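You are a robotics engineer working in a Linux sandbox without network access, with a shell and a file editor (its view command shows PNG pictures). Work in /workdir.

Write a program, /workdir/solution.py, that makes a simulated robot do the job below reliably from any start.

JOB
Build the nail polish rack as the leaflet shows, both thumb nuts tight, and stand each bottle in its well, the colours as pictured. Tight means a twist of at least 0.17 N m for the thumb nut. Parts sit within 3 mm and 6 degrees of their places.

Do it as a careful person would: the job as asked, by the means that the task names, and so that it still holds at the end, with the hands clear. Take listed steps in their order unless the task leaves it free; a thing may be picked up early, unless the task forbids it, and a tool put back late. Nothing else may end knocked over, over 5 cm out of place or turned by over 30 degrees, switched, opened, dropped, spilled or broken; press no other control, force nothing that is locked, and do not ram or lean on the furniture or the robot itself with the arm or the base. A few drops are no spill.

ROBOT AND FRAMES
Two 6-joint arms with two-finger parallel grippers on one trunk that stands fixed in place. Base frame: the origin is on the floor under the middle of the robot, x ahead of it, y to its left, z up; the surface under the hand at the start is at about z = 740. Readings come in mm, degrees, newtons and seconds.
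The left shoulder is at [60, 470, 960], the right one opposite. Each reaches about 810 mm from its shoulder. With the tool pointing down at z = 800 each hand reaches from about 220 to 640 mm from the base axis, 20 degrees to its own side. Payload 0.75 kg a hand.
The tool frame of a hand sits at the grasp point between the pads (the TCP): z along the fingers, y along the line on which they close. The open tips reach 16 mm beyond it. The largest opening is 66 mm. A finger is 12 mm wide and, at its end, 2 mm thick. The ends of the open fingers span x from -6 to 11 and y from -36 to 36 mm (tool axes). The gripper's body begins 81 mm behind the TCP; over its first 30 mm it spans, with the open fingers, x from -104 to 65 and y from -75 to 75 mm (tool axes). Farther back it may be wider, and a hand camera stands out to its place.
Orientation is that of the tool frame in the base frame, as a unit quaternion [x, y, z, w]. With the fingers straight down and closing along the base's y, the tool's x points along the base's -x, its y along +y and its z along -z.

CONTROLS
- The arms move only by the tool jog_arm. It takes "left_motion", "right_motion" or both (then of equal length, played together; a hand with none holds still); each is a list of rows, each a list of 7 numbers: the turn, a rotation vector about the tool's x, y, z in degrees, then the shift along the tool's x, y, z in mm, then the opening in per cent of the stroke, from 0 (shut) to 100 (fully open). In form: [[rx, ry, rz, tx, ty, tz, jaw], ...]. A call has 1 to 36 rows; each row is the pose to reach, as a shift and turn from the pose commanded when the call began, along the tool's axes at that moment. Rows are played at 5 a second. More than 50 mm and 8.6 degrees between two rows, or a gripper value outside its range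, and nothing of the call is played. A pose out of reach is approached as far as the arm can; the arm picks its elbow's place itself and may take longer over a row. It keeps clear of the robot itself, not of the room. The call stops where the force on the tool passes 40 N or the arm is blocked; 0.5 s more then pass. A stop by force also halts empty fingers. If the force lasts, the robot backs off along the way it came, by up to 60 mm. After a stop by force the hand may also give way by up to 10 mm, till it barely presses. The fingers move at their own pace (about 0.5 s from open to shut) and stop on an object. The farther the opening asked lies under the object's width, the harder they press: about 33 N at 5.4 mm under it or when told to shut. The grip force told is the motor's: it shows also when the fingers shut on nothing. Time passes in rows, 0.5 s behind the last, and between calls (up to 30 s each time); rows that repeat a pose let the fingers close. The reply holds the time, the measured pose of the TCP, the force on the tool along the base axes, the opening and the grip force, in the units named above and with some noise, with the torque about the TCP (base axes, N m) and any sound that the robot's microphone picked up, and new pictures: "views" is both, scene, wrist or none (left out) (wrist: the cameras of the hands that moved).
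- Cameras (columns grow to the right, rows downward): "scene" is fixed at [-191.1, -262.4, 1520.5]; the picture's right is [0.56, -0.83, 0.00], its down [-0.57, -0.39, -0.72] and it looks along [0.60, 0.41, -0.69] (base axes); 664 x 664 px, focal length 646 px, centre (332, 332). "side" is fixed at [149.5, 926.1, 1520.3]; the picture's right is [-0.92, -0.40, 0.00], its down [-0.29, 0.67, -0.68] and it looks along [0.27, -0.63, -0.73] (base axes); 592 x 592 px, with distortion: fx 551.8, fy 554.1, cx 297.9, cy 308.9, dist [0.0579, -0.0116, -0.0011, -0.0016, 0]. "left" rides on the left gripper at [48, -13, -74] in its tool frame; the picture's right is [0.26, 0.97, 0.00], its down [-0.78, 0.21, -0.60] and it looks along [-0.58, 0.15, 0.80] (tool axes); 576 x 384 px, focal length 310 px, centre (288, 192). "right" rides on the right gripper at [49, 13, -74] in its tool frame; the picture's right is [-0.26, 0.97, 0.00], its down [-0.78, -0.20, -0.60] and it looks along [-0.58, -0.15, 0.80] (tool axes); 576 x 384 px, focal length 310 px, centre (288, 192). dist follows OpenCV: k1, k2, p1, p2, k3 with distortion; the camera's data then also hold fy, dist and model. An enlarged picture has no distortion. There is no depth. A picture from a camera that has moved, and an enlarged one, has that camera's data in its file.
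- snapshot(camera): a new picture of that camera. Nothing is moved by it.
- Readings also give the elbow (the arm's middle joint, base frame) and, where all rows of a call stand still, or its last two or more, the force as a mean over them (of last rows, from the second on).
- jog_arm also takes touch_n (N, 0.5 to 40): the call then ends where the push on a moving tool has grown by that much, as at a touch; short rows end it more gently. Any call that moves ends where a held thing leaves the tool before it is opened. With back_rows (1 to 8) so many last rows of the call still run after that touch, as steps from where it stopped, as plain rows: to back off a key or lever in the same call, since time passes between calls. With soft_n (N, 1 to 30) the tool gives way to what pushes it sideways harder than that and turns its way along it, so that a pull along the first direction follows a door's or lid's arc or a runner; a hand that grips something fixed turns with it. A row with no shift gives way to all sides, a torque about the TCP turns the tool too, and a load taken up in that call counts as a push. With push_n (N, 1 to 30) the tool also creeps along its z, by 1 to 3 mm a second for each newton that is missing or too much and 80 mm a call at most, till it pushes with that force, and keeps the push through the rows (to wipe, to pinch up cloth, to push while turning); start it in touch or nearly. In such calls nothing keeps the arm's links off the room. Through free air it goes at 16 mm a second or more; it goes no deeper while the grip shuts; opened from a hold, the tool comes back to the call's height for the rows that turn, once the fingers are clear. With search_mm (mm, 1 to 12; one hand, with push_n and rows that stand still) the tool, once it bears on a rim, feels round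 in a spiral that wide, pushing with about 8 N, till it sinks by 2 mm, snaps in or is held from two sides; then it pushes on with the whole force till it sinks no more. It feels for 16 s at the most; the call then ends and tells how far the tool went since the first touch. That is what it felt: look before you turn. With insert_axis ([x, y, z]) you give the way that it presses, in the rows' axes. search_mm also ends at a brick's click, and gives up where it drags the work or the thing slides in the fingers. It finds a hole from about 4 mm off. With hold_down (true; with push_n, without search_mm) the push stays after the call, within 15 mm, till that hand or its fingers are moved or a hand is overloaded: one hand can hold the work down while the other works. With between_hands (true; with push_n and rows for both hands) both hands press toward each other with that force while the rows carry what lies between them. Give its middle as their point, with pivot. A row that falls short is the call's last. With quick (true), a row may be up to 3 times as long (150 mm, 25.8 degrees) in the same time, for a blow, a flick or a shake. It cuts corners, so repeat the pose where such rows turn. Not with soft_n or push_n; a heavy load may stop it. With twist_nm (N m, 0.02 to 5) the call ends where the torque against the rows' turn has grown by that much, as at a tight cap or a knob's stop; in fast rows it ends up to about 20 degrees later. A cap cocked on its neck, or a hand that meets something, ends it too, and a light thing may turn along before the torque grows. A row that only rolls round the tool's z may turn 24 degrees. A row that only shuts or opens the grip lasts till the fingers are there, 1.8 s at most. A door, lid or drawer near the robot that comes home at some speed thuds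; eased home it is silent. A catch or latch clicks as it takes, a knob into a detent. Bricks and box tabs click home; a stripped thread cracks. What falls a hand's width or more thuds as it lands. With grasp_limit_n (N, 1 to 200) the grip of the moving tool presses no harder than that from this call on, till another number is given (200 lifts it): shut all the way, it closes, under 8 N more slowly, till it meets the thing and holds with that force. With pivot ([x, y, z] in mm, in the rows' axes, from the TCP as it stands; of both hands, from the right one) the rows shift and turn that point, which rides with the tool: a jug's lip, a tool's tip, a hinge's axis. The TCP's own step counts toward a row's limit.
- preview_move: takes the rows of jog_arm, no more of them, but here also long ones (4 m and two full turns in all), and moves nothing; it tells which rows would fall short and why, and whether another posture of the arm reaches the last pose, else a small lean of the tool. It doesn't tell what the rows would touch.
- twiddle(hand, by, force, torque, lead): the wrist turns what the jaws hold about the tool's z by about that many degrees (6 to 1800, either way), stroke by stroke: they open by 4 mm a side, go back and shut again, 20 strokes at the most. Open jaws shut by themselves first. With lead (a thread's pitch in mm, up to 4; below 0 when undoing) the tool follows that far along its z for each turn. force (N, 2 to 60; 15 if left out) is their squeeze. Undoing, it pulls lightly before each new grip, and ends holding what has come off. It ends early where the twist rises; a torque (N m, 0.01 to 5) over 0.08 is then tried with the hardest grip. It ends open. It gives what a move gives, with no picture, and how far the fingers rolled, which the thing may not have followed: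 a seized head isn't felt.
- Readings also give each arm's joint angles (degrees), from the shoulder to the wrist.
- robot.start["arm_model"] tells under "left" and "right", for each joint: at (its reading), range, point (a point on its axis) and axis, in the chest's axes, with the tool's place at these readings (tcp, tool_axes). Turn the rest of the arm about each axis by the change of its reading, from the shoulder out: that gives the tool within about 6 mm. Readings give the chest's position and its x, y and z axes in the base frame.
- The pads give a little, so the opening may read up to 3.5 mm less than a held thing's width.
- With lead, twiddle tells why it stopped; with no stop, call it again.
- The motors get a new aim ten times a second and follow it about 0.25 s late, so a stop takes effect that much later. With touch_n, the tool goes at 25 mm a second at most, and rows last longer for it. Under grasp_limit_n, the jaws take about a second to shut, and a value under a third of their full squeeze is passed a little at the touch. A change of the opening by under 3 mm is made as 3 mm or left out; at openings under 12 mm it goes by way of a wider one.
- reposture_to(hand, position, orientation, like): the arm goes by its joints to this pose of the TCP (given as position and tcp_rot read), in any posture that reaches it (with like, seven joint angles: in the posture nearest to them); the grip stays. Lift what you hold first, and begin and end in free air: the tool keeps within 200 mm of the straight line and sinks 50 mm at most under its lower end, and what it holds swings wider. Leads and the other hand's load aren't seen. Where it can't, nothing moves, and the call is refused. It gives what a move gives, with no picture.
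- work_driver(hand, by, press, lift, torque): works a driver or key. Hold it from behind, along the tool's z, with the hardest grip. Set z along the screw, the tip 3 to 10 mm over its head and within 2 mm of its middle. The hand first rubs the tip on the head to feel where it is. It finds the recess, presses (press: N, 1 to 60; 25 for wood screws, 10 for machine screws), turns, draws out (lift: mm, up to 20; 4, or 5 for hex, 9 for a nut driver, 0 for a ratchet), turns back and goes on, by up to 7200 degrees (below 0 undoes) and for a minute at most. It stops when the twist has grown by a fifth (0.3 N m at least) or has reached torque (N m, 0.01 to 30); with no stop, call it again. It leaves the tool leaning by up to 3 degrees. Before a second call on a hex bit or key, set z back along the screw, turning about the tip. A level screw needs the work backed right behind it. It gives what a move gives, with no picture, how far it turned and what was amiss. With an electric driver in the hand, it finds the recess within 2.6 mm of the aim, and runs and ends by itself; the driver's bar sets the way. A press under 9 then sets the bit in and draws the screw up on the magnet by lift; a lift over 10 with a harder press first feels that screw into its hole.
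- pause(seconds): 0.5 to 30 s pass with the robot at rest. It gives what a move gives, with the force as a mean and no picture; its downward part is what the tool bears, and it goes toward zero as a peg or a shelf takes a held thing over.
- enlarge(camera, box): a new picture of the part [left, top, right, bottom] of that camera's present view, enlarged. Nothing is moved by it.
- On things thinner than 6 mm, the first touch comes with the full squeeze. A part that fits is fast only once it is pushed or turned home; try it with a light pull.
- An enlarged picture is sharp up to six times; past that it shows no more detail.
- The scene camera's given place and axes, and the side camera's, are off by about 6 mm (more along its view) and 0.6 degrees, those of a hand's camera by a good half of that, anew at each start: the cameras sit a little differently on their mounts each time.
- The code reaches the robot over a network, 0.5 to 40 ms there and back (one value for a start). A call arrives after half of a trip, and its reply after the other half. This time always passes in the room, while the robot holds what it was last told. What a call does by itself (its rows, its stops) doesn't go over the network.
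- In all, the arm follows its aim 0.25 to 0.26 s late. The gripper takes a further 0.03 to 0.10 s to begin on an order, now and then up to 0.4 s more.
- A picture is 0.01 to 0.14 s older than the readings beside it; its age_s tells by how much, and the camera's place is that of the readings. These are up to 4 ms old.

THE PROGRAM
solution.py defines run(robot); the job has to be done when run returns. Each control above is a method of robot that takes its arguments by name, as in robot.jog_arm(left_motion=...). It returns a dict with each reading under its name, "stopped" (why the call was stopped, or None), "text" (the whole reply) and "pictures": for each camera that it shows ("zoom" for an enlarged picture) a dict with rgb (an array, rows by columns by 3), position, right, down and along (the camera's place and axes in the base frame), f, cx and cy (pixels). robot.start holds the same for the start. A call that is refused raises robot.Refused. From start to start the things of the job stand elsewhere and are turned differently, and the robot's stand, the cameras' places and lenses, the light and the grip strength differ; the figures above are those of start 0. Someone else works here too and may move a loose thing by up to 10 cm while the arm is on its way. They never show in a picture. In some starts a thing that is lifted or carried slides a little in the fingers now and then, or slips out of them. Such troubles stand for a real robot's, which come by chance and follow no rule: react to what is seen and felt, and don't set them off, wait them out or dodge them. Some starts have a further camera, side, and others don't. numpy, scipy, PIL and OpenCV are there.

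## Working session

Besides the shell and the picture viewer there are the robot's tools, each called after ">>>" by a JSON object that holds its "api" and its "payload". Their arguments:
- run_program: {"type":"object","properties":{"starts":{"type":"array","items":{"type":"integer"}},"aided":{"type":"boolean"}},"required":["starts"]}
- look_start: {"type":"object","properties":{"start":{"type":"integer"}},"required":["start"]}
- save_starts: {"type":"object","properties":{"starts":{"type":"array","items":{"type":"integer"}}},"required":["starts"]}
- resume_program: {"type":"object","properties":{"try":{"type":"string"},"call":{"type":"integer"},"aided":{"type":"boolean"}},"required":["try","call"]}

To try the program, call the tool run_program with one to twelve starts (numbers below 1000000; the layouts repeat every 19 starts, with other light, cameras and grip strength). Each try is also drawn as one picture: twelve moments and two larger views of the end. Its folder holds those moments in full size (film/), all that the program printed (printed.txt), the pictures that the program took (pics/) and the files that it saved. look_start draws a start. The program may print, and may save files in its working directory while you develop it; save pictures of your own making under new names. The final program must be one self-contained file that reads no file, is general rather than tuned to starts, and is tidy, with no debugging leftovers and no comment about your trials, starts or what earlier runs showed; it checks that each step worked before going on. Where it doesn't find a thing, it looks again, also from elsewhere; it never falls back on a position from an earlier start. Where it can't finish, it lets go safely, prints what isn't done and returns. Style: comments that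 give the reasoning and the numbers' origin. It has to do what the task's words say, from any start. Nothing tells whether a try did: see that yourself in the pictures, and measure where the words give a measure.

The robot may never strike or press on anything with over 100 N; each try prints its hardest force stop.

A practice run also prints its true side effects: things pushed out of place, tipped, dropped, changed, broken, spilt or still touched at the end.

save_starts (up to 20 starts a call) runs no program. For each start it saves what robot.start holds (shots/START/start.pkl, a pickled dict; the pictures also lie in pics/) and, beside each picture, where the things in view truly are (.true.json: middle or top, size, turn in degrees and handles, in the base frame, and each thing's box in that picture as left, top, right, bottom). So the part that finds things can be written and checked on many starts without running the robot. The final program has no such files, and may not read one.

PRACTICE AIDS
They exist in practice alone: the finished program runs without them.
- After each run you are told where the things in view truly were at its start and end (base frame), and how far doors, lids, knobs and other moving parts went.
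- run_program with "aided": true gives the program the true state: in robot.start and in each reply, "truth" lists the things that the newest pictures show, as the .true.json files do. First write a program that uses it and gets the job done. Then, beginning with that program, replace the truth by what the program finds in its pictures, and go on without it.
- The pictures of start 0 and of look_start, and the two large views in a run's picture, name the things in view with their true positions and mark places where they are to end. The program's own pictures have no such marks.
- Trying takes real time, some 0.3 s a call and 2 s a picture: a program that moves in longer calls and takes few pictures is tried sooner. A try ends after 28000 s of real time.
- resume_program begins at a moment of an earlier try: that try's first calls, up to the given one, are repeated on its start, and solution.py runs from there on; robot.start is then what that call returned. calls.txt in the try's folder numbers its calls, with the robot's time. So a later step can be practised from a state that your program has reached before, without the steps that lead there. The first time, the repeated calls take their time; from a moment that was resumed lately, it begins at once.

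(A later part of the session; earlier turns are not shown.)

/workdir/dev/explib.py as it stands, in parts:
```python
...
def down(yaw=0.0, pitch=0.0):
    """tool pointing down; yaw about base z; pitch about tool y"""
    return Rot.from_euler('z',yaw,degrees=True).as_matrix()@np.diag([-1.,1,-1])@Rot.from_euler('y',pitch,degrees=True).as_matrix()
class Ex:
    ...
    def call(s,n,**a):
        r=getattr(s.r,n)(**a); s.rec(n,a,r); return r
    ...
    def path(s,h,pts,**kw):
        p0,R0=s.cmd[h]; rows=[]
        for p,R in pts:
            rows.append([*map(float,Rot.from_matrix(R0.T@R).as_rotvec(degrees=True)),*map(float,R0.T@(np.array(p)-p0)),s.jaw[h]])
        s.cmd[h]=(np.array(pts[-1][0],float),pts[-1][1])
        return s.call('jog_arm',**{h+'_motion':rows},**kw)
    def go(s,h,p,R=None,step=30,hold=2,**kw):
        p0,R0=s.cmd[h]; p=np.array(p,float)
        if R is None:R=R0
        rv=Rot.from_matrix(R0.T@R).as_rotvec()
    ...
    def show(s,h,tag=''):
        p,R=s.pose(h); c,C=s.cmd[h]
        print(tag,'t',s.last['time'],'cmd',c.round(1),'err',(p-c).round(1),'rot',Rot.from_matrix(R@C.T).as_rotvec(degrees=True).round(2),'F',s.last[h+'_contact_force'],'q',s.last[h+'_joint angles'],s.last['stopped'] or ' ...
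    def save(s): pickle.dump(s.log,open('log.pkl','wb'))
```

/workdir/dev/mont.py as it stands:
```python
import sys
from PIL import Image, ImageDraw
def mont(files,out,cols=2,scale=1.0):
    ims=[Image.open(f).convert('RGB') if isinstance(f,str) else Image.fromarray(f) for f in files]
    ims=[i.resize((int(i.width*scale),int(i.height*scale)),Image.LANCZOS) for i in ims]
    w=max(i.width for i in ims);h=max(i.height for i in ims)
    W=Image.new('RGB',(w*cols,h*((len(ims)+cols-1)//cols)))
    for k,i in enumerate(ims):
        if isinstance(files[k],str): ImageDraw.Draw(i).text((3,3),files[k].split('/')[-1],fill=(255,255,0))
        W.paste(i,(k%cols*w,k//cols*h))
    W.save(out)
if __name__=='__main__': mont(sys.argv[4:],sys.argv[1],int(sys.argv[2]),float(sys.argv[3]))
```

View /tmp/a.png

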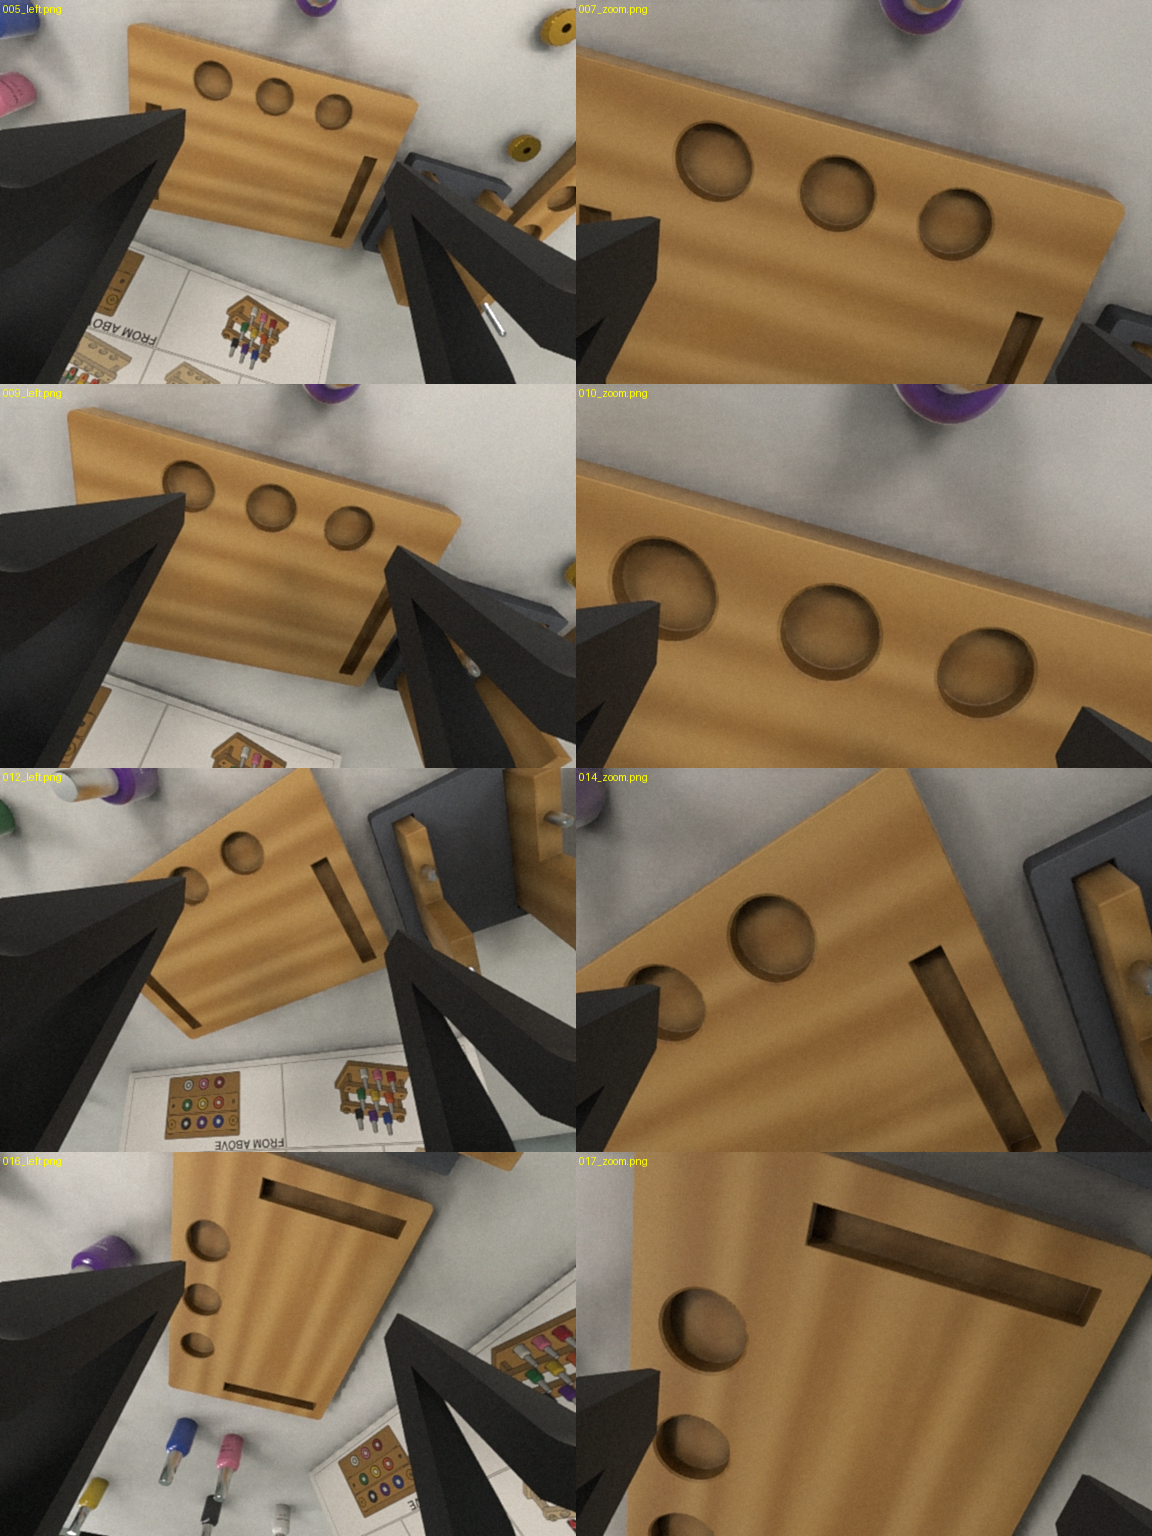

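```bash
cd /workdir; cat > dev/kin.py <<'E'
import numpy as np, math
from scipy.spatial.transform import Rotation as Rot
def rx(a):
    c,s=math.cos(a),math.sin(a); return np.array([[1,0,0],[0,c,-s],[0,s,c]])
def ry(a):
    c,s=math.cos(a),math.sin(a); return np.array([[c,0,s],[0,1,0],[-s,0,c]])
def rz(a):
    c,s=math.cos(a),math.sin(a); return np.array([[c,-s,0],[s,c,0],[0,0,1]])
SG={'left':-1,'right':1}
def fk(h,q,full=False):
    s=SG[h]; a=np.radians(q)
    sh=np.array([60,-470*s,960.])
    R1=rz(s*a[0]); R2=R1@ry(a[1]); el=sh+R2@[59.55,0,300]
    R3=R2@ry(a[2]); wr=el+R3@[0,0,300]
    R4=R3@rz(s*a[3]); R5=R4@ry(a[4]); R6=R5@rz(s*a[5])
    p=wr+R6@[0,0,199.8]
    if full: return p,R6,[sh,sh,el,wr,wr,wr],[s*R1[:,2],R1[:,1],R2[:,1],s*R3[:,2],R4[:,1],s*R5[:,2]]
    return p,R6
def jac(h,q):
    p,R,P,A=fk(h,q,True)
    return np.array([np.r_[np.cross(a,p-o),a] for o,a in zip(P,A)]).T
def ik(h,p,R):
    s=SG[h]; w=np.array(p)-199.8*R[:,2]-[60,-470*s,960.]
    az=math.atan2(w[1],w[0]); r=math.hypot(w[0],w[1]); d=math.hypot(r,w[2]); L=math.hypot(59.55,300); off=math.atan2(59.55,300)
    c=(d*d-L*L-300**2)/(2*L*300)
    if abs(c)>1: return None
    b=math.acos(c); up=math.atan2(r,w[2])-math.atan2(300*math.sin(b),L+300*math.cos(b))
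    q2=up-off; q3=b+off
    M=(rz(az)@ry(q2+q3)).T@R
    q5=math.acos(np.clip(M[2,2],-1,1)); q4=math.atan2(M[1,2],M[0,2]); q6=math.atan2(M[2,1],-M[2,0])
    return np.degrees([s*az,q2,q3,s*q4,q5,s*q6])
def q_of(d,h): return np.delete(np.array(d[h+'_joint angles']),2)
E
python3 - <<'E'
import sys; sys.path.insert(0,'dev')
from kin import *
import pickle
np.set_printoptions(suppress=True,linewidth=200,precision=2)
L=pickle.load(open('runs/003_start16/log.pkl','rb'))
for n,a,d,c in L[:16]:
    if 'left_position' not in d: continue
    for h in('left','right')[:2 if n=='start' or 'right_motion' in a else 1]:
        q=q_of(d,h);p,R=fk(h,q);Rm=Rot.from_quat(d[h+'_tcp_rot']).as_matrix()
        qm=ik(h,d[h+'_position'],Rm)
        s=''
        if c:
            qc=ik(h,*c[h]); 
            if qc is not None: s=(qc-qm, jac(h,q).T@np.r_[np.array(d[h+'_contact_force'])/1000,d[h+'_ft_torque']])
        print(h,p-d[h+'_position'],Rot.from_matrix(R@Rm.T).as_rotvec(degrees=True),qm-q,*s)
E
```

```text
left [ 0.12  0.12 -0.48] [0.14 0.18 0.02] [ 0.05 -0.15  0.12 -0.05 -0.18  0.03]
right [-0.06  0.06  0.07] [-0.04  0.01  0.11] [-0.02 -0.03  0.05  0.01 -0.06  0.1 ]
left [ 0.34 -0.16 -0.06] [0.06 0.11 0.02] [ 0.05 -0.15  0.2  -0.05 -0.16  0.03] [ 0.    0.    0.02  0.   -0.02 -0.  ] [ 0.32  0.74  0.44  0.14 -0.07 -0.04]
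right [-0.6   0.22 -0.23] [-0.03  0.04  0.04] [-0.11  0.04 -0.09  0.01 -0.   -0.06] [ 0.17 -0.37  0.44 -0.21 -0.22  0.33] [-0.13 -0.16 -1.43 -0.17 -0.93 -0.  ]
left [-0.07  0.27 -0.64] [0.02 0.08 0.02] [ 0.03 -0.01 -0.11 -0.05  0.04  0.01] [-0.11  0.18 -0.01 -0.15 -0.    0.01] [-0.2   1.05  2.13 -0.14  1.33 -0.01]
left [-0.08  0.19 -0.45] [ 0.03  0.12 -0.06] [ 0.03 -0.05 -0.   -0.07 -0.04  0.1 ] [-0.12  0.42  0.73 -0.13 -0.66  0.01] [ 0.42 -1.14 -0.86  0.1  -0.07  0.01]
left [0.38 0.01 0.11] [-0.06 -0.04  0.04] [ 0.03  0.01  0.01 -0.    0.06 -0.  ] [-0.12 -0.33  0.17 -0.2  -0.31  0.12] [ 0.01  0.82  1.56 -0.02  0.93 -0.  ]
left [-0.28  0.05  0.11] [-0.04  0.04 -0.01] [ 0.    0.06 -0.08 -0.06  0.03  0.03] [ 0.01  0.04  1.16 -0.14 -0.7   0.29] [-0.04 -1.38 -0.73 -0.01  0.11  0.03]
left [-0.4  -0.06 -0.17] [ 0.13  0.04 -0.16] [-0.07 -0.03  0.02  0.08 -0.1   0.08] [-0.2  -1.52  0.12 -0.18  0.01 -0.24] [ 0.58 -0.11 -1.74  0.25 -1.37  0.04]
left [ 0.01  0.32 -0.13] [ 0.02  0.14 -0.04] [ 0.06 -0.05  0.06 -0.08 -0.13  0.12] [-0.13  0.88  0.12 -0.02 -0.27 -0.09] [ 0.35 -1.25 -0.93  0.19 -0.05  0.  ]
left [0.07 0.49 0.36] [-0.08 -0.13  0.01] [ 0.05  0.2  -0.27  0.01  0.22  0.04] [ 0.09 -0.04  0.7  -0.21 -0.81  0.1 ] [ 0.23 -0.03  1.52  0.08  1.37  0.02]
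left [-0.18  0.03  0.16] [ 0.05  0.11 -0.02] [ 0.   -0.05  0.12 -0.03 -0.19  0.03] [ 0.14  0.32  0.49 -0.17 -0.49  0.01] [-0.39 -0.89 -0.52 -0.17  0.09  0.01]
```

```bash
cd /workdir; cat > dev/e2.py <<'E'
import time,os
def run(robot):
    np.set_printoptions(suppress=True,linewidth=200,precision=2)
    e=Ex(robot); h='left'
    t=time.time()
    def jrows(h,qs,**kw): return e.path(h,[fk(h,q) for q in qs],**kw)
    e.go('right',[300,-350,1000],down(0))
    for h,p,R in (('left',[400,130,900],down(-20)),('right',[450,-60,900],down(46,-40))):
        if h=='right': e.go('left',[330,300,1000],down(-20))
        q0=ik(h,p,R); print(q0)
        e.go(h,p,R)
        seq=[2.5]+list(np.arange(2.,-2.6,-.5))+list(np.arange(-2.,2.6,.5))
        for v in seq:
            q=q0+v*np.array([.4,1,1,.4,1,.4]); jrows(h,[q]*3)
        for rep in range(2):
          for amp in ([.2,1.2,1.2,.2,.8,.3],[.1,.6,.6,.1,.4,.15]):
            sg=np.array([1,1,-1,1,1,1])*(1,-1)[rep]
            jrows(h,[q0+2*sg]*2)
            jrows(h,[q0+np.array(amp)*k for k in(1,1,-1,-1,.6,.6,-.6,-.6,.3,-.3,0,0)]); e.show(h,'dither')
        e.call('pause',seconds=4); e.show(h,'pause')
    e.go('right',[300,-350,1000],down(0))
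    h='left'
    for p,y,pi in [([420,265,900],0,0),([500,350,900],-90,0),([470,190,900],60,0),([430,368,800],0,0),([488,400,800],-90,0),([395,306,790],0,0),([330,84,850],0,0),([400,200,900],-40,-30)]:
        R=down(y,pi)
        assert ik(h,[p[0],p[1],930],R) is not None
        c=e.cmd[h][0]
        e.go(h,[c[0],c[1],930],hold=0)
        e.go(h,[p[0],p[1],930],R,step=45,hold=0)
        e.go(h,p,R,views='wrist'); e.show(h)
        e.call('enlarge',camera='left',box=[144,0,432,192])
    e.go(h,[350,200,1000],down(0))
    for j in (70,45,25,0):
        e.jaw[h]=j; e.go(h,[350,200,1000],down(0),views='wrist'); print(j,e.last['left_opening'],e.last['left_gripper_force'])
    print(time.time()-t)
    e.save()
E
cat dev/kin.py dev/explib.py dev/e2.py > solution.py
```

```text
(no output)
```

>>> {"api": "run_program", "payload": {"starts": [16]}}

```text
start 16: the program crashed; ended at 54 s after 35 calls; force stops 0; side effects: none; picture: runs/004_start16/film.png
truly, at the start (base frame, mm): rack base middle [482.0, 79.0, 751.0], turned -87.0 degrees; stepped rack side middle [500.0, 298.0, 804.0], turned -90.0 degrees; rack tier middle [488.0, 368.0, 749.0], turned -5.0 degrees; stepped rack side middle [500.0, 232.0, 804.0], turned -90.0 degrees; rack tier middle [437.0, 508.0, 749.0], turned 44.0 degrees; red nail polish middle [252.0, 122.0, 779.0], turned -121.0 degrees; pink nail polish middle [490.0, -138.0, 779.0], turned -144.0 degrees; white nail polish middle [606.0, -299.0, 779.0], turned -172.0 degrees; orange nail polish middle [301.0, -129.0, 779.0], turned 168.0 degrees; yellow nail polish middle [306.0, -344.0, 779.0], turned -33.0 degrees; green nail polish middle [318.0, -34.0, 779.0], turned 27.0 degrees; blue nail polish middle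 [428.0, -128.0, 779.0], turned 73.0 degrees; purple nail polish middle [349.0, 84.0, 779.0], turned -159.0 degrees; black nail polish middle [493.0, -318.0, 779.0], turned 51.0 degrees; thumb nut middle [406.0, 306.0, 746.0], turned -101.0 degrees; thumb nut middle [316.0, 267.0, 746.0], turned 138.0 degrees
truly, at the end (base frame, mm): rack base middle [482.0, 79.0, 751.0], turned -87.0 degrees; stepped rack side middle [500.0, 298.0, 804.0], turned -90.0 degrees; rack tier middle [488.0, 368.0, 749.0], turned -5.0 degrees; stepped rack side middle [500.0, 232.0, 804.0], turned -90.0 degrees; rack tier middle [437.0, 508.0, 749.0], turned 44.0 degrees; red nail polish middle [252.0, 122.0, 779.0], turned -121.0 degrees; pink nail polish middle [490.0, -138.0, 779.0], turned -144.0 degrees; white nail polish middle [606.0, -299.0, 779.0], turned -172.0 degrees; orange nail polish middle [301.0, -129.0, 779.0], turned 168.0 degrees; yellow nail polish middle [306.0, -344.0, 779.0], turned -33.0 degrees; green nail polish middle [318.0, -34.0, 779.0], turned 27.0 degrees; blue nail polish middle [428.0, -128.0, 779.0], turned 73.0 degrees; purple nail polish middle [349.0, 84.0, 779.0], turned -159.0 degrees; black nail polish middle [493.0, -318.0, 779.0], turned 51.0 degrees; thumb nut middle [406.0, 306.0, 746.0], turned -101.0 degrees; thumb nut middle [316.0, 267.0, 746.0], turned 138.0 degrees
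[45.   28.68 79.75 -0.   71.57 25.  ]
dither t 31.8 cmd [400. 130. 900.] err [-1.  -0.6 -5. ] rot [0.44 0.5  0.19] F [-0.3, 0.0, -1.7] q [45.1, 29.4, 0.0, 79.5, 0.1, 71.8, 25.2] 
dither t 35.8 cmd [400. 130. 900.] err [ 0.3  0.3 -7.4] rot [0.5  0.84 0.19] F [3.2, -2.7, -0.8] q [44.9, 29.8, 0.0, 79.3, 0.2, 71.8, 24.9] 
dither t 39.6 cmd [400. 130. 900.] err [ 0.7  0.2 -3.2] rot [ 0.29  0.3  -0.04] F [3.4, -2.2, 0.6] q [44.9, 29.2, 0.0, 79.5, 0.1, 71.7, 24.8] 
dither t 43.5 cmd [400. 130. 900.] err [ 0.7 -0.4  0.8] rot [0.02 0.11 0.19] F [2.2, -1.9, 0.5] q [44.9, 28.8, 0.0, 79.4, 0.1, 71.9, 25.1] 
pause t 48.0 cmd [400. 130. 900.] err [ 0.1 -0.3  0. ] rot [0.02 0.11 0.19] F [1.1, -1.5, 1.1] q [45.0, 28.8, 0.0, 79.5, 0.1, 71.8, 25.1] 
[46.56 24.84 96.08 -1.1  19.08  1.47]
Traceback (most recent call last):
  File "solution.py", line 85, in run
    q=q0+v*np.array([.4,1,1,.4,1,.4]); jrows(h,[q]*3)
                                       ~~~~~^^^^^^^^^
  File "solution.py", line 77, in jrows
    def jrows(h,qs,**kw): return e.path(h,[fk(h,q) for q in qs],**kw)
                                 ~~~~~~^^^^^^^^^^^^^^^^^^^^^^^^^^^^^^
  File "solution.py", line 57, in path
    return s.call('jog_arm',**{h+'_motion':rows},**kw)
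           ~~~~~~^^^^^^^^^^^^^^^^^^^^^^^^^^^^^^^^^^^^^
  File "solution.py", line 49, in call
    r=getattr(s.r,n)(**a); s.rec(n,a,r); return r
Refused: row 1 steps farther than a row can; nothing moved
```

```bash
cd /workdir; cat runs/004*/printed.txt | head -12; python3 - <<'E'
import sys; sys.path.insert(0,'dev')
from kin import *
import pickle
np.set_printoptions(suppress=True,linewidth=200,precision=2)
L=pickle.load(open('runs/004_start16/log.pkl','rb'))
for i,(n,a,d,c) in enumerate(L[:68]):
    for h in('left','right'):
        if h+'_motion' not in a: continue
        q=q_of(d,h);Rm=Rot.from_quat(d[h+'_tcp_rot']).as_matrix()
        qm=(ik(h,d[h+'_position'],Rm)+q)/2
        qc=ik(h,*c[h])
        print(i,h[0],qm[1:3],qc-qm, jac(h,q).T@np.r_[np.array(d[h+'_contact_force'])/1000,d[h+'_ft_torque']])
E
```

```text
[45.   28.68 79.75 -0.   71.57 25.  ]
dither t 31.8 cmd [400. 130. 900.] err [-1.  -0.6 -5. ] rot [0.44 0.5  0.19] F [-0.3, 0.0, -1.7] q [45.1, 29.4, 0.0, 79.5, 0.1, 71.8, 25.2] 
dither t 35.8 cmd [400. 130. 900.] err [ 0.3  0.3 -7.4] rot [0.5  0.84 0.19] F [3.2, -2.7, -0.8] q [44.9, 29.8, 0.0, 79.3, 0.2, 71.8, 24.9] 
dither t 39.6 cmd [400. 130. 900.] err [ 0.7  0.2 -3.2] rot [ 0.29  0.3  -0.04] F [3.4, -2.2, 0.6] q [44.9, 29.2, 0.0, 79.5, 0.1, 71.7, 24.8] 
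dither t 43.5 cmd [400. 130. 900.] err [ 0.7 -0.4  0.8] rot [0.02 0.11 0.19] F [2.2, -1.9, 0.5] q [44.9, 28.8, 0.0, 79.4, 0.1, 71.9, 25.1] 
pause t 48.0 cmd [400. 130. 900.] err [ 0.1 -0.3  0. ] rot [0.02 0.11 0.19] F [1.1, -1.5, 1.1] q [45.0, 28.8, 0.0, 79.5, 0.1, 71.8, 25.1] 
[46.56 24.84 96.08 -1.1  19.08  1.47]
Traceback (most recent call last):
  File "<stdin>", line 5, in <module>
FileNotFoundError: [Errno 2] No such file or directory: 'runs/004_start16/log.pkl'
```

```bash
cd /workdir; python3 - <<'E'
s=open('dev/explib.py').read()
s=s.replace("""        p0,R0=s.cmd[h]; rows=[]
""","""        p0,R0=s.cmd[h]; rows=[]
        out=[]; a,A=p0,R0
        for p,R in pts:
            p=np.array(p,float); rv=Rot.from_matrix(A.T@R).as_rotvec()
            n=max(1,math.ceil(max(np.linalg.norm(p-a)/48,np.degrees(np.linalg.norm(rv))/8.4)))
            out+=[(a+(p-a)*k/n,A@Rot.from_rotvec(rv*k/n).as_matrix()) for k in range(1,n+1)]; a,A=p,R
        pts=out
""")
s+='''
def run(robot):
    np.set_printoptions(suppress=True,linewidth=200,precision=2)
    e=Ex(robot)
    try: main(e)
    finally: e.save()
'''
open('dev/explib.py','w').write(s)
s=open('dev/e2.py').read()
s=s.replace("def run(robot):","def main(e):").replace("e=Ex(robot); ","")
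open('dev/e2.py','w').write(s)
E
cat dev/kin.py dev/explib.py dev/e2.py > solution.py
```

```text
(no output)
```

>>> {"api": "run_program", "payload": {"starts": [16]}}

```text
start 16: the program ran to its end; ended at 149 s after 102 calls; force stops 0; side effects: none; picture: runs/005_start16/film.png
truly, at the start (base frame, mm): rack base middle [482.0, 79.0, 751.0], turned -87.0 degrees; stepped rack side middle [500.0, 298.0, 804.0], turned -90.0 degrees; rack tier middle [488.0, 368.0, 749.0], turned -5.0 degrees; stepped rack side middle [500.0, 232.0, 804.0], turned -90.0 degrees; rack tier middle [437.0, 508.0, 749.0], turned 44.0 degrees; red nail polish middle [252.0, 122.0, 779.0], turned -121.0 degrees; pink nail polish middle [490.0, -138.0, 779.0], turned -144.0 degrees; white nail polish middle [606.0, -299.0, 779.0], turned -172.0 degrees; orange nail polish middle [301.0, -129.0, 779.0], turned 168.0 degrees; yellow nail polish middle [306.0, -344.0, 779.0], turned -33.0 degrees; green nail polish middle [318.0, -34.0, 779.0], turned 27.0 degrees; blue nail polish middle [428.0, -128.0, 779.0], turned 73.0 degrees; purple nail polish middle [349.0, 84.0, 779.0], turned -159.0 degrees; black nail polish middle [493.0, -318.0, 779.0], turned 51.0 degrees; thumb nut middle [406.0, 306.0, 746.0], turned -101.0 degrees; thumb nut middle [316.0, 267.0, 746.0], turned 138.0 degrees
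truly, at the end (base frame, mm): rack base middle [482.0, 79.0, 751.0], turned -87.0 degrees; stepped rack side middle [500.0, 298.0, 804.0], turned -90.0 degrees; rack tier middle [488.0, 368.0, 749.0], turned -5.0 degrees; stepped rack side middle [500.0, 232.0, 804.0], turned -90.0 degrees; rack tier middle [437.0, 508.0, 749.0], turned 44.0 degrees; red nail polish middle [252.0, 122.0, 779.0], turned -121.0 degrees; pink nail polish middle [490.0, -138.0, 779.0], turned -144.0 degrees; white nail polish middle [606.0, -299.0, 779.0], turned -172.0 degrees; orange nail polish middle [301.0, -129.0, 779.0], turned 168.0 degrees; yellow nail polish middle [306.0, -344.0, 779.0], turned -33.0 degrees; green nail polish middle [318.0, -34.0, 779.0], turned 27.0 degrees; blue nail polish middle [428.0, -128.0, 779.0], turned 73.0 degrees; purple nail polish middle [349.0, 84.0, 779.0], turned -159.0 degrees; black nail polish middle [493.0, -318.0, 779.0], turned 51.0 degrees; thumb nut middle [406.0, 306.0, 746.0], turned -101.0 degrees; thumb nut middle [316.0, 267.0, 746.0], turned 138.0 degrees
] 
dither t 35.7 cmd [400. 130. 900.] err [-0.5  2.  -9.2] rot [ 0.97  0.88 -0.04] F [1.4, -0.4, -0.9] q [44.9, 29.8, 0.0, 79.6, 0.0, 71.9, 24.8] 
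dither t 39.5 cmd [400. 130. 900.] err [ 0.6  0.3 -3.2] rot [ 0.31  0.41 -0.04] F [-0.4, -0.4, 0.2] q [44.9, 29.3, 0.0, 79.4, 0.1, 71.9, 24.8] 
dither t 43.3 cmd [400. 130. 900.] err [ 0.1 -0.1  0.8] rot [ 0.04  0.23 -0.04] F [1.9, -1.6, 0.4] q [44.9, 28.8, 0.0, 79.4, 0.1, 72.1, 24.8] 
pause t 47.8 cmd [400. 130. 900.] err [ 0.1 -0.1  0.6] rot [ 0.17  0.32 -0.04] F [-1.1, -0.4, -0.2] q [44.9, 28.8, 0.0, 79.4, 0.2, 72.0, 24.8] 
[46.56 24.84 96.08 -1.1  19.08  1.47]
dither t 80.8 cmd [450. -60. 900.] err [-1.3 -0.3 -4.2] rot [-0.27  0.45  0.37] F [-0.1, 1.0, 0.1] q [46.5, 25.2, 0.0, 96.1, -0.3, 19.2, 0.4] 
dither t 84.7 cmd [450. -60. 900.] err [-1.5  0.  -9.7] rot [-0.61  0.98  0.32] F [3.7, 3.3, -0.7] q [46.6, 25.9, 0.0, 96.0, -0.1, 19.3, 0.5] 
dither t 88.5 cmd [450. -60. 900.] err [-0.6 -0.9 -4.6] rot [-0.55  0.3  -0.17] F [-1.5, -1.6, -1.0] q [46.6, 25.3, 0.0, 96.1, -1.7, 19.3, 2.1] 
dither t 92.3 cmd [450. -60. 900.] err [ 0.7 -0.3  2.2] rot [ 0.06 -0.11 -0.26] F [1.4, 1.2, 1.6] q [46.6, 24.7, 0.0, 95.9, -2.0, 19.4, 2.4] 
pause t 96.8 cmd [450. -60. 900.] err [ 0.4 -0.1  1.5] rot [-0.05 -0.12 -0.33] F [0.4, -0.1, 0.8] q [46.6, 24.7, 0.0, 96.0, -2.0, 19.4, 2.4] 
 t 103.5 cmd [420. 265. 900.] err [ 0.7 -2.3  6. ] rot [-0.8  -0.34 -0.11] F [0.2, -0.5, 2.7] q [29.7, 16.3, 0.0, 98.5, 0.6, 64.6, 29.3] 
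 t 108.3 cmd [500. 350. 900.] err [-0.6 -2.1  4.8] rot [-0.81 -0.16  0.16] F [0.7, -0.5, 2.6] q [15.2, 23.5, 0.0, 87.4, 0.7, 68.7, -74.9] 
 t 114.5 cmd [470. 190. 900.] err [ 1.5 -0.9  7.8] rot [-0.5  -0.29  0.  ] F [0.8, -0.3, 1.6] q [34.2, 31.3, 0.0, 73.8, 0.3, 74.4, 94.1] 
 t 119.3 cmd [430. 368. 800.] err [ 2.7 -3.1  5.2] rot [-0.69 -0.46  0.23] F [0.5, 0.0, 1.4] q [15.5, 22.5, 0.0, 111.7, 0.8, 45.1, 15.1] 
 t 125.7 cmd [488. 400. 800.] err [ 2.  -2.2  6.7] rot [-0.49 -0.32  0.16] F [0.2, 0.0, 3.1] q [9.3, 29.4, 0.0, 98.8, 0.5, 51.4, -80.9] 
 t 132.2 cmd [395. 306. 790.] err [ 1.9 -1.4  7.2] rot [-0.8  -0.34  0.23] F [-0.7, 0.3, 1.8] q [25.8, 22.0, 0.0, 114.8, 0.9, 42.6, 25.4] 
 t 136.9 cmd [330.  84. 850.] err [ 2.9 -0.8  6.6] rot [-0.69 -0.34  0.23] F [0.2, -0.4, 2.3] q [54.7, 30.2, 0.0, 86.2, 0.2, 62.9, 54.8] 
 t 141.1 cmd [400. 200. 900.] err [-0.2 -1.   7.9] rot [-0.45 -0.39  0.47] F [0.2, 0.6, 2.2] q [38.1, 5.6, 0.0, 119.7, 2.2, 24.3, -3.2] 
70 46.0 0.0
45 29.9 0.2
25 16.9 0.0
0 0.0 25.5
176.1232225894928
```

```bash
cd /workdir; python3 - <<'E'
import sys; sys.path.insert(0,'dev')
from kin import *
import pickle
np.set_printoptions(suppress=True,linewidth=200,precision=2)
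L=pickle.load(open('runs/005_start16/log.pkl','rb'))
for i,(n,a,d,c) in enumerate(L[:66]):
    for h in('left','right'):
        if h+'_motion' not in a: continue
        q=q_of(d,h);Rm=Rot.from_quat(d[h+'_tcp_rot']).as_matrix()
        qm=(ik(h,d[h+'_position'],Rm)+q)/2
        qc=ik(h,*c[h])
        print(i,h[0],d['time'],qc-qm, jac(h,q).T@np.r_[np.array(d[h+'_contact_force'])/1000,d[h+'_ft_torque']])
E
```

```text
1 r 2.6 [ 0.08 -0.51  0.58 -0.1  -0.32  0.04] [-0.13 -0.14 -1.41 -0.17 -0.94  0.  ]
2 l 4.7 [-0.26  0.68 -0.36 -0.13 -0.39 -0.17] [-0.14  0.62  1.75 -0.11  1.12 -0.01]
3 l 5.8 [ 0.1   0.78  0.47 -0.11 -0.11 -0.13] [ 0.25 -0.91 -0.67  0.07 -0.15  0.  ]
4 l 6.9 [-0.12  0.22  0.02 -0.19 -0.28  0.01] [ 0.21  0.02 -0.15  0.16 -0.03  0.04]
5 l 8.0 [-0.29 -0.23 -0.19 -0.15 -0.65 -0.19] [ 0.15  0.6   0.98  0.04  0.57 -0.03]
6 l 9.1 [-0.29 -0.73 -0.32 -0.2  -0.46 -0.23] [-0.14  0.97  0.84 -0.02  0.3   0.01]
7 l 10.2 [-0.21 -1.24  0.05 -0.21 -0.82 -0.17] [0.01 0.93 1.03 0.08 0.46 0.06]
8 l 11.4 [-0.32 -1.69  0.1  -0.05 -0.85 -0.36] [0.22 1.05 0.78 0.14 0.19 0.02]
9 l 12.5 [-0.2  -1.97  0.16 -0.22 -0.9  -0.34] [-0.03  1.06  0.47  0.01 -0.05  0.03]
10 l 13.6 [-0.09 -1.79  0.08 -0.29 -0.55 -0.3 ] [-0.04  0.89 -0.01  0.05 -0.31  0.01]
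11 l 14.7 [-0.02 -2.02  0.27 -0.39 -0.83  0.18] [ 0.23  1.33  0.64  0.13 -0.04  0.02]
12 l 15.8 [-0.21 -1.91 -0.16 -0.06 -0.41 -0.03] [-0.32  1.19  0.5  -0.08 -0.04  0.01]
13 l 16.9 [-0.21 -1.7  -0.3  -0.26 -0.37 -0.02] [-0.1   0.82  0.01 -0.05 -0.29 -0.02]
14 l 18.0 [-0.   -1.19 -0.17 -0.11  0.12  0.2 ] [-0.14  0.25 -0.74 -0.08 -0.72 -0.  ]
15 l 19.1 [ 0.11 -0.69 -0.07  0.02  0.39  0.25] [-0.04 -0.52 -1.36 -0.04 -0.89 -0.  ]
16 l 20.2 [ 0.21 -0.21  0.08 -0.22 -0.23  0.25] [-0.05  0.07  0.18  0.02 -0.    0.01]
17 l 21.4 [0.15 0.32 0.29 0.07 0.18 0.11] [-0.26 -0.41 -0.79 -0.09 -0.51  0.03]
18 l 22.5 [ 0.19  0.76  0.24 -0.21  0.1   0.19] [-0.19 -0.32 -0.12 -0.1  -0.02 -0.02]
19 l 23.6 [ 0.21  0.71  0.39 -0.29  0.13  0.4 ] [ 0.27 -0.76 -0.49  0.08 -0.09 -0.  ]
20 l 24.7 [ 0.12  0.59  0.47 -0.19 -0.06  0.33] [ 0.15 -0.68 -0.54  0.08 -0.2   0.02]
21 l 25.8 [ 0.21  0.49  0.81 -0.22 -0.3   0.46] [ 0.22 -1.06 -0.63  0.05 -0.08 -0.02]
22 l 26.9 [ 0.09  0.57  0.35 -0.01 -0.21  0.33] [ 0.01 -0.44  0.2  -0.05  0.27 -0.03]
23 l 28.0 [ 0.12  0.72  0.26 -0.    0.07 -0.01] [-0.04 -0.34  0.11 -0.04  0.15  0.02]
24 l 28.9 [ 0.2   0.17 -0.37  0.11 -0.6   0.37] [ 0.05  0.61  1.36 -0.02  0.86  0.  ]
25 l 31.9 [ 0.   -0.61  0.25 -0.09 -0.2   0.26] [ 0.01 -0.29 -1.27  0.03 -0.76  0.02]
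26 l 32.8 [ 0.13  0.77 -0.37  0.09  0.1   0.31] [ 0.32  0.57  1.56  0.08  0.87 -0.04]
27 l 35.7 [ 0.1  -1.13  0.1   0.04 -0.28  0.16] [-0.33  0.39 -0.09 -0.14 -0.22 -0.01]
28 l 36.6 [ 0.07 -2.04  1.02 -0.27 -0.97 -0.08] [ 0.15  0.28 -1.67  0.07 -1.31  0.02]
29 l 39.5 [ 0.1  -0.6   0.35 -0.09 -0.3   0.18] [ 0.32 -0.25 -0.21  0.04 -0.15 -0.05]
30 l 40.4 [-0.18 -1.91  0.89 -0.21 -0.7  -0.28] [-0.18  0.35 -1.57 -0.01 -1.27  0.02]
31 l 43.3 [ 0.08 -0.11  0.34 -0.12 -0.47  0.17] [-0.11 -0.23 -0.73 -0.09 -0.38  0.01]
33 l 50.1 [ 0.   -0.81  0.22 -0.37  0.04  0.11] [ 0.08 -0.1  -1.34  0.05 -0.95  0.03]
34 r 53.5 [ 0.25  0.75 -0.62 -0.9  -0.48  1.04] [ 0.59  0.24  1.55  0.03  0.89 -0.03]
35 r 54.8 [ 0.13  0.66  0.54  0.23 -0.3  -0.28] [ 0.24 -1.07 -0.84  0.07 -0.36  0.03]
36 r 55.9 [-0.07  0.16 -0.11 -0.28 -0.27  0.39] [ 0.02 -0.23 -0.27 -0.03 -0.02 -0.02]
37 r 57.0 [ 0.04 -0.35 -0.48 -0.82 -0.15  0.95] [ 0.17  0.7   1.06 -0.01  0.54 -0.03]
38 r 58.1 [-0.05 -0.85 -0.35 -0.66 -0.43  0.8 ] [0.22 0.68 0.79 0.07 0.33 0.04]
39 r 59.2 [-0.04 -1.31 -0.24 -0.94 -0.59  1.06] [-0.29  1.34  1.26 -0.09  0.48 -0.05]
40 r 60.3 [ 0.04 -1.53 -0.47 -0.42 -0.53  0.55] [0.34 0.82 0.56 0.07 0.24 0.03]
41 r 61.4 [-0.13 -1.56 -0.47 -0.51 -0.38  0.65] [0.51 1.3  0.66 0.08 0.25 0.01]
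42 r 62.5 [-0.01 -1.53 -0.64 -1.03 -0.17  1.12] [-0.03  1.99  1.32  0.02  0.48  0.01]
43 r 63.6 [ 0.05 -1.37 -0.4  -0.43 -0.49  0.28] [-0.31  0.63  0.23 -0.05  0.14 -0.02]
44 r 64.8 [-0.07 -1.44 -0.53 -0.03 -0.6  -0.13] [ 0.    1.31  0.62 -0.02  0.25 -0.02]
45 r 65.9 [-0.01 -1.36 -0.72 -0.75 -0.4   0.72] [ 0.5   1.28  1.04  0.01  0.44 -0.04]
46 r 67.0 [ 0.13 -0.84 -0.21 -0.27  0.13  0.52] [-0.28 -0.2  -1.35 -0.04 -0.59 -0.  ]
47 r 68.1 [ 0.06 -0.27  0.12 -0.11  0.15 -0.02] [ 0.28 -0.17 -1.17  0.07 -0.68  0.04]
48 r 69.2 [ 0.05  0.21  0.31  0.72 -0.24 -0.64] [-0.21 -1.25 -1.19 -0.01 -0.53  0.01]
49 r 70.3 [ 0.06  0.54  0.56  0.36 -0.37 -0.43] [-0.09 -1.17 -0.9  -0.02 -0.4  -0.01]
50 r 71.4 [ 0.14  0.63  0.2  -0.48  0.06  0.59] [-0.28 -0.92 -0.84 -0.05 -0.37 -0.03]
51 r 72.5 [ 0.2   0.75  0.15 -0.26  0.2   0.53] [-0.33 -1.17 -1.05 -0.06 -0.46 -0.01]
52 r 73.7 [ 0.19  0.95  0.18 -0.36 -0.23  0.5 ] [ 0.09 -1.2  -0.96  0.   -0.41 -0.01]
53 r 74.8 [0.15 0.66 0.2  0.15 0.07 0.09] [-0.66 -1.28 -1.11 -0.06 -0.47  0.03]
54 r 75.9 [ 0.15  0.66  0.22 -0.3   0.04  0.23] [ 0.27 -0.54 -0.1   0.01 -0.06 -0.02]
55 r 77.0 [ 0.18  0.86  0.04 -0.19  0.03  0.36] [-0.35 -0.47 -0.49 -0.01 -0.17  0.03]
56 r 77.9 [ 0.25  0.33 -0.6  -0.02 -0.51  0.06] [-0.33  0.14  1.05 -0.05  0.58  0.  ]
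57 r 80.8 [ 0.06 -0.35 -0.07 -0.99 -0.09  1.21] [ 0.41 -0.08 -0.22  0.09 -0.09  0.04]
58 r 81.7 [ 0.36  0.77 -0.68 -1.06  0.04  1.39] [ 0.18 -0.5   0.92  0.    0.48 -0.02]
59 r 84.7 [ 0.01 -1.04  0.11 -1.21 -0.22  1.2 ] [-0.23  0.18 -1.15 -0.05 -0.55 -0.02]
60 r 85.6 [ 0.01 -1.55  0.56 -1.88 -0.62  1.66] [ 0.29 -0.07 -1.62  0.08 -0.74  0.05]
61 r 88.5 [-0.06 -0.43 -0.03  0.73 -0.2  -0.77] [0.01 0.54 0.9  0.02 0.3  0.01]
62 r 89.4 [-0.15 -1.52  0.25 -0.74 -0.35  0.17] [ 0.45  0.73 -1.14  0.06 -0.57  0.02]
63 r 92.3 [-0.02  0.17  0.14  0.73 -0.25 -0.82] [-0.1  -0.86 -1.03 -0.01 -0.34  0.01]
65 r 100.1 [ 0.45 -0.54  0.18 -0.49  0.19  1.03] [ 0.02 -0.19 -1.4   0.   -0.88  0.03]
```

```bash
cd /workdir; F=$(ls runs/005_start16/pics/*.png | sed -n '5,$p'); python3 dev/mont.py /tmp/a.png 2 1 $(echo "$F" | sed -n '1,8p'); python3 dev/mont.py /tmp/b.png 2 1 $(echo "$F" | sed -n '11,14p;17,20p')
```

```text
(no output)
```

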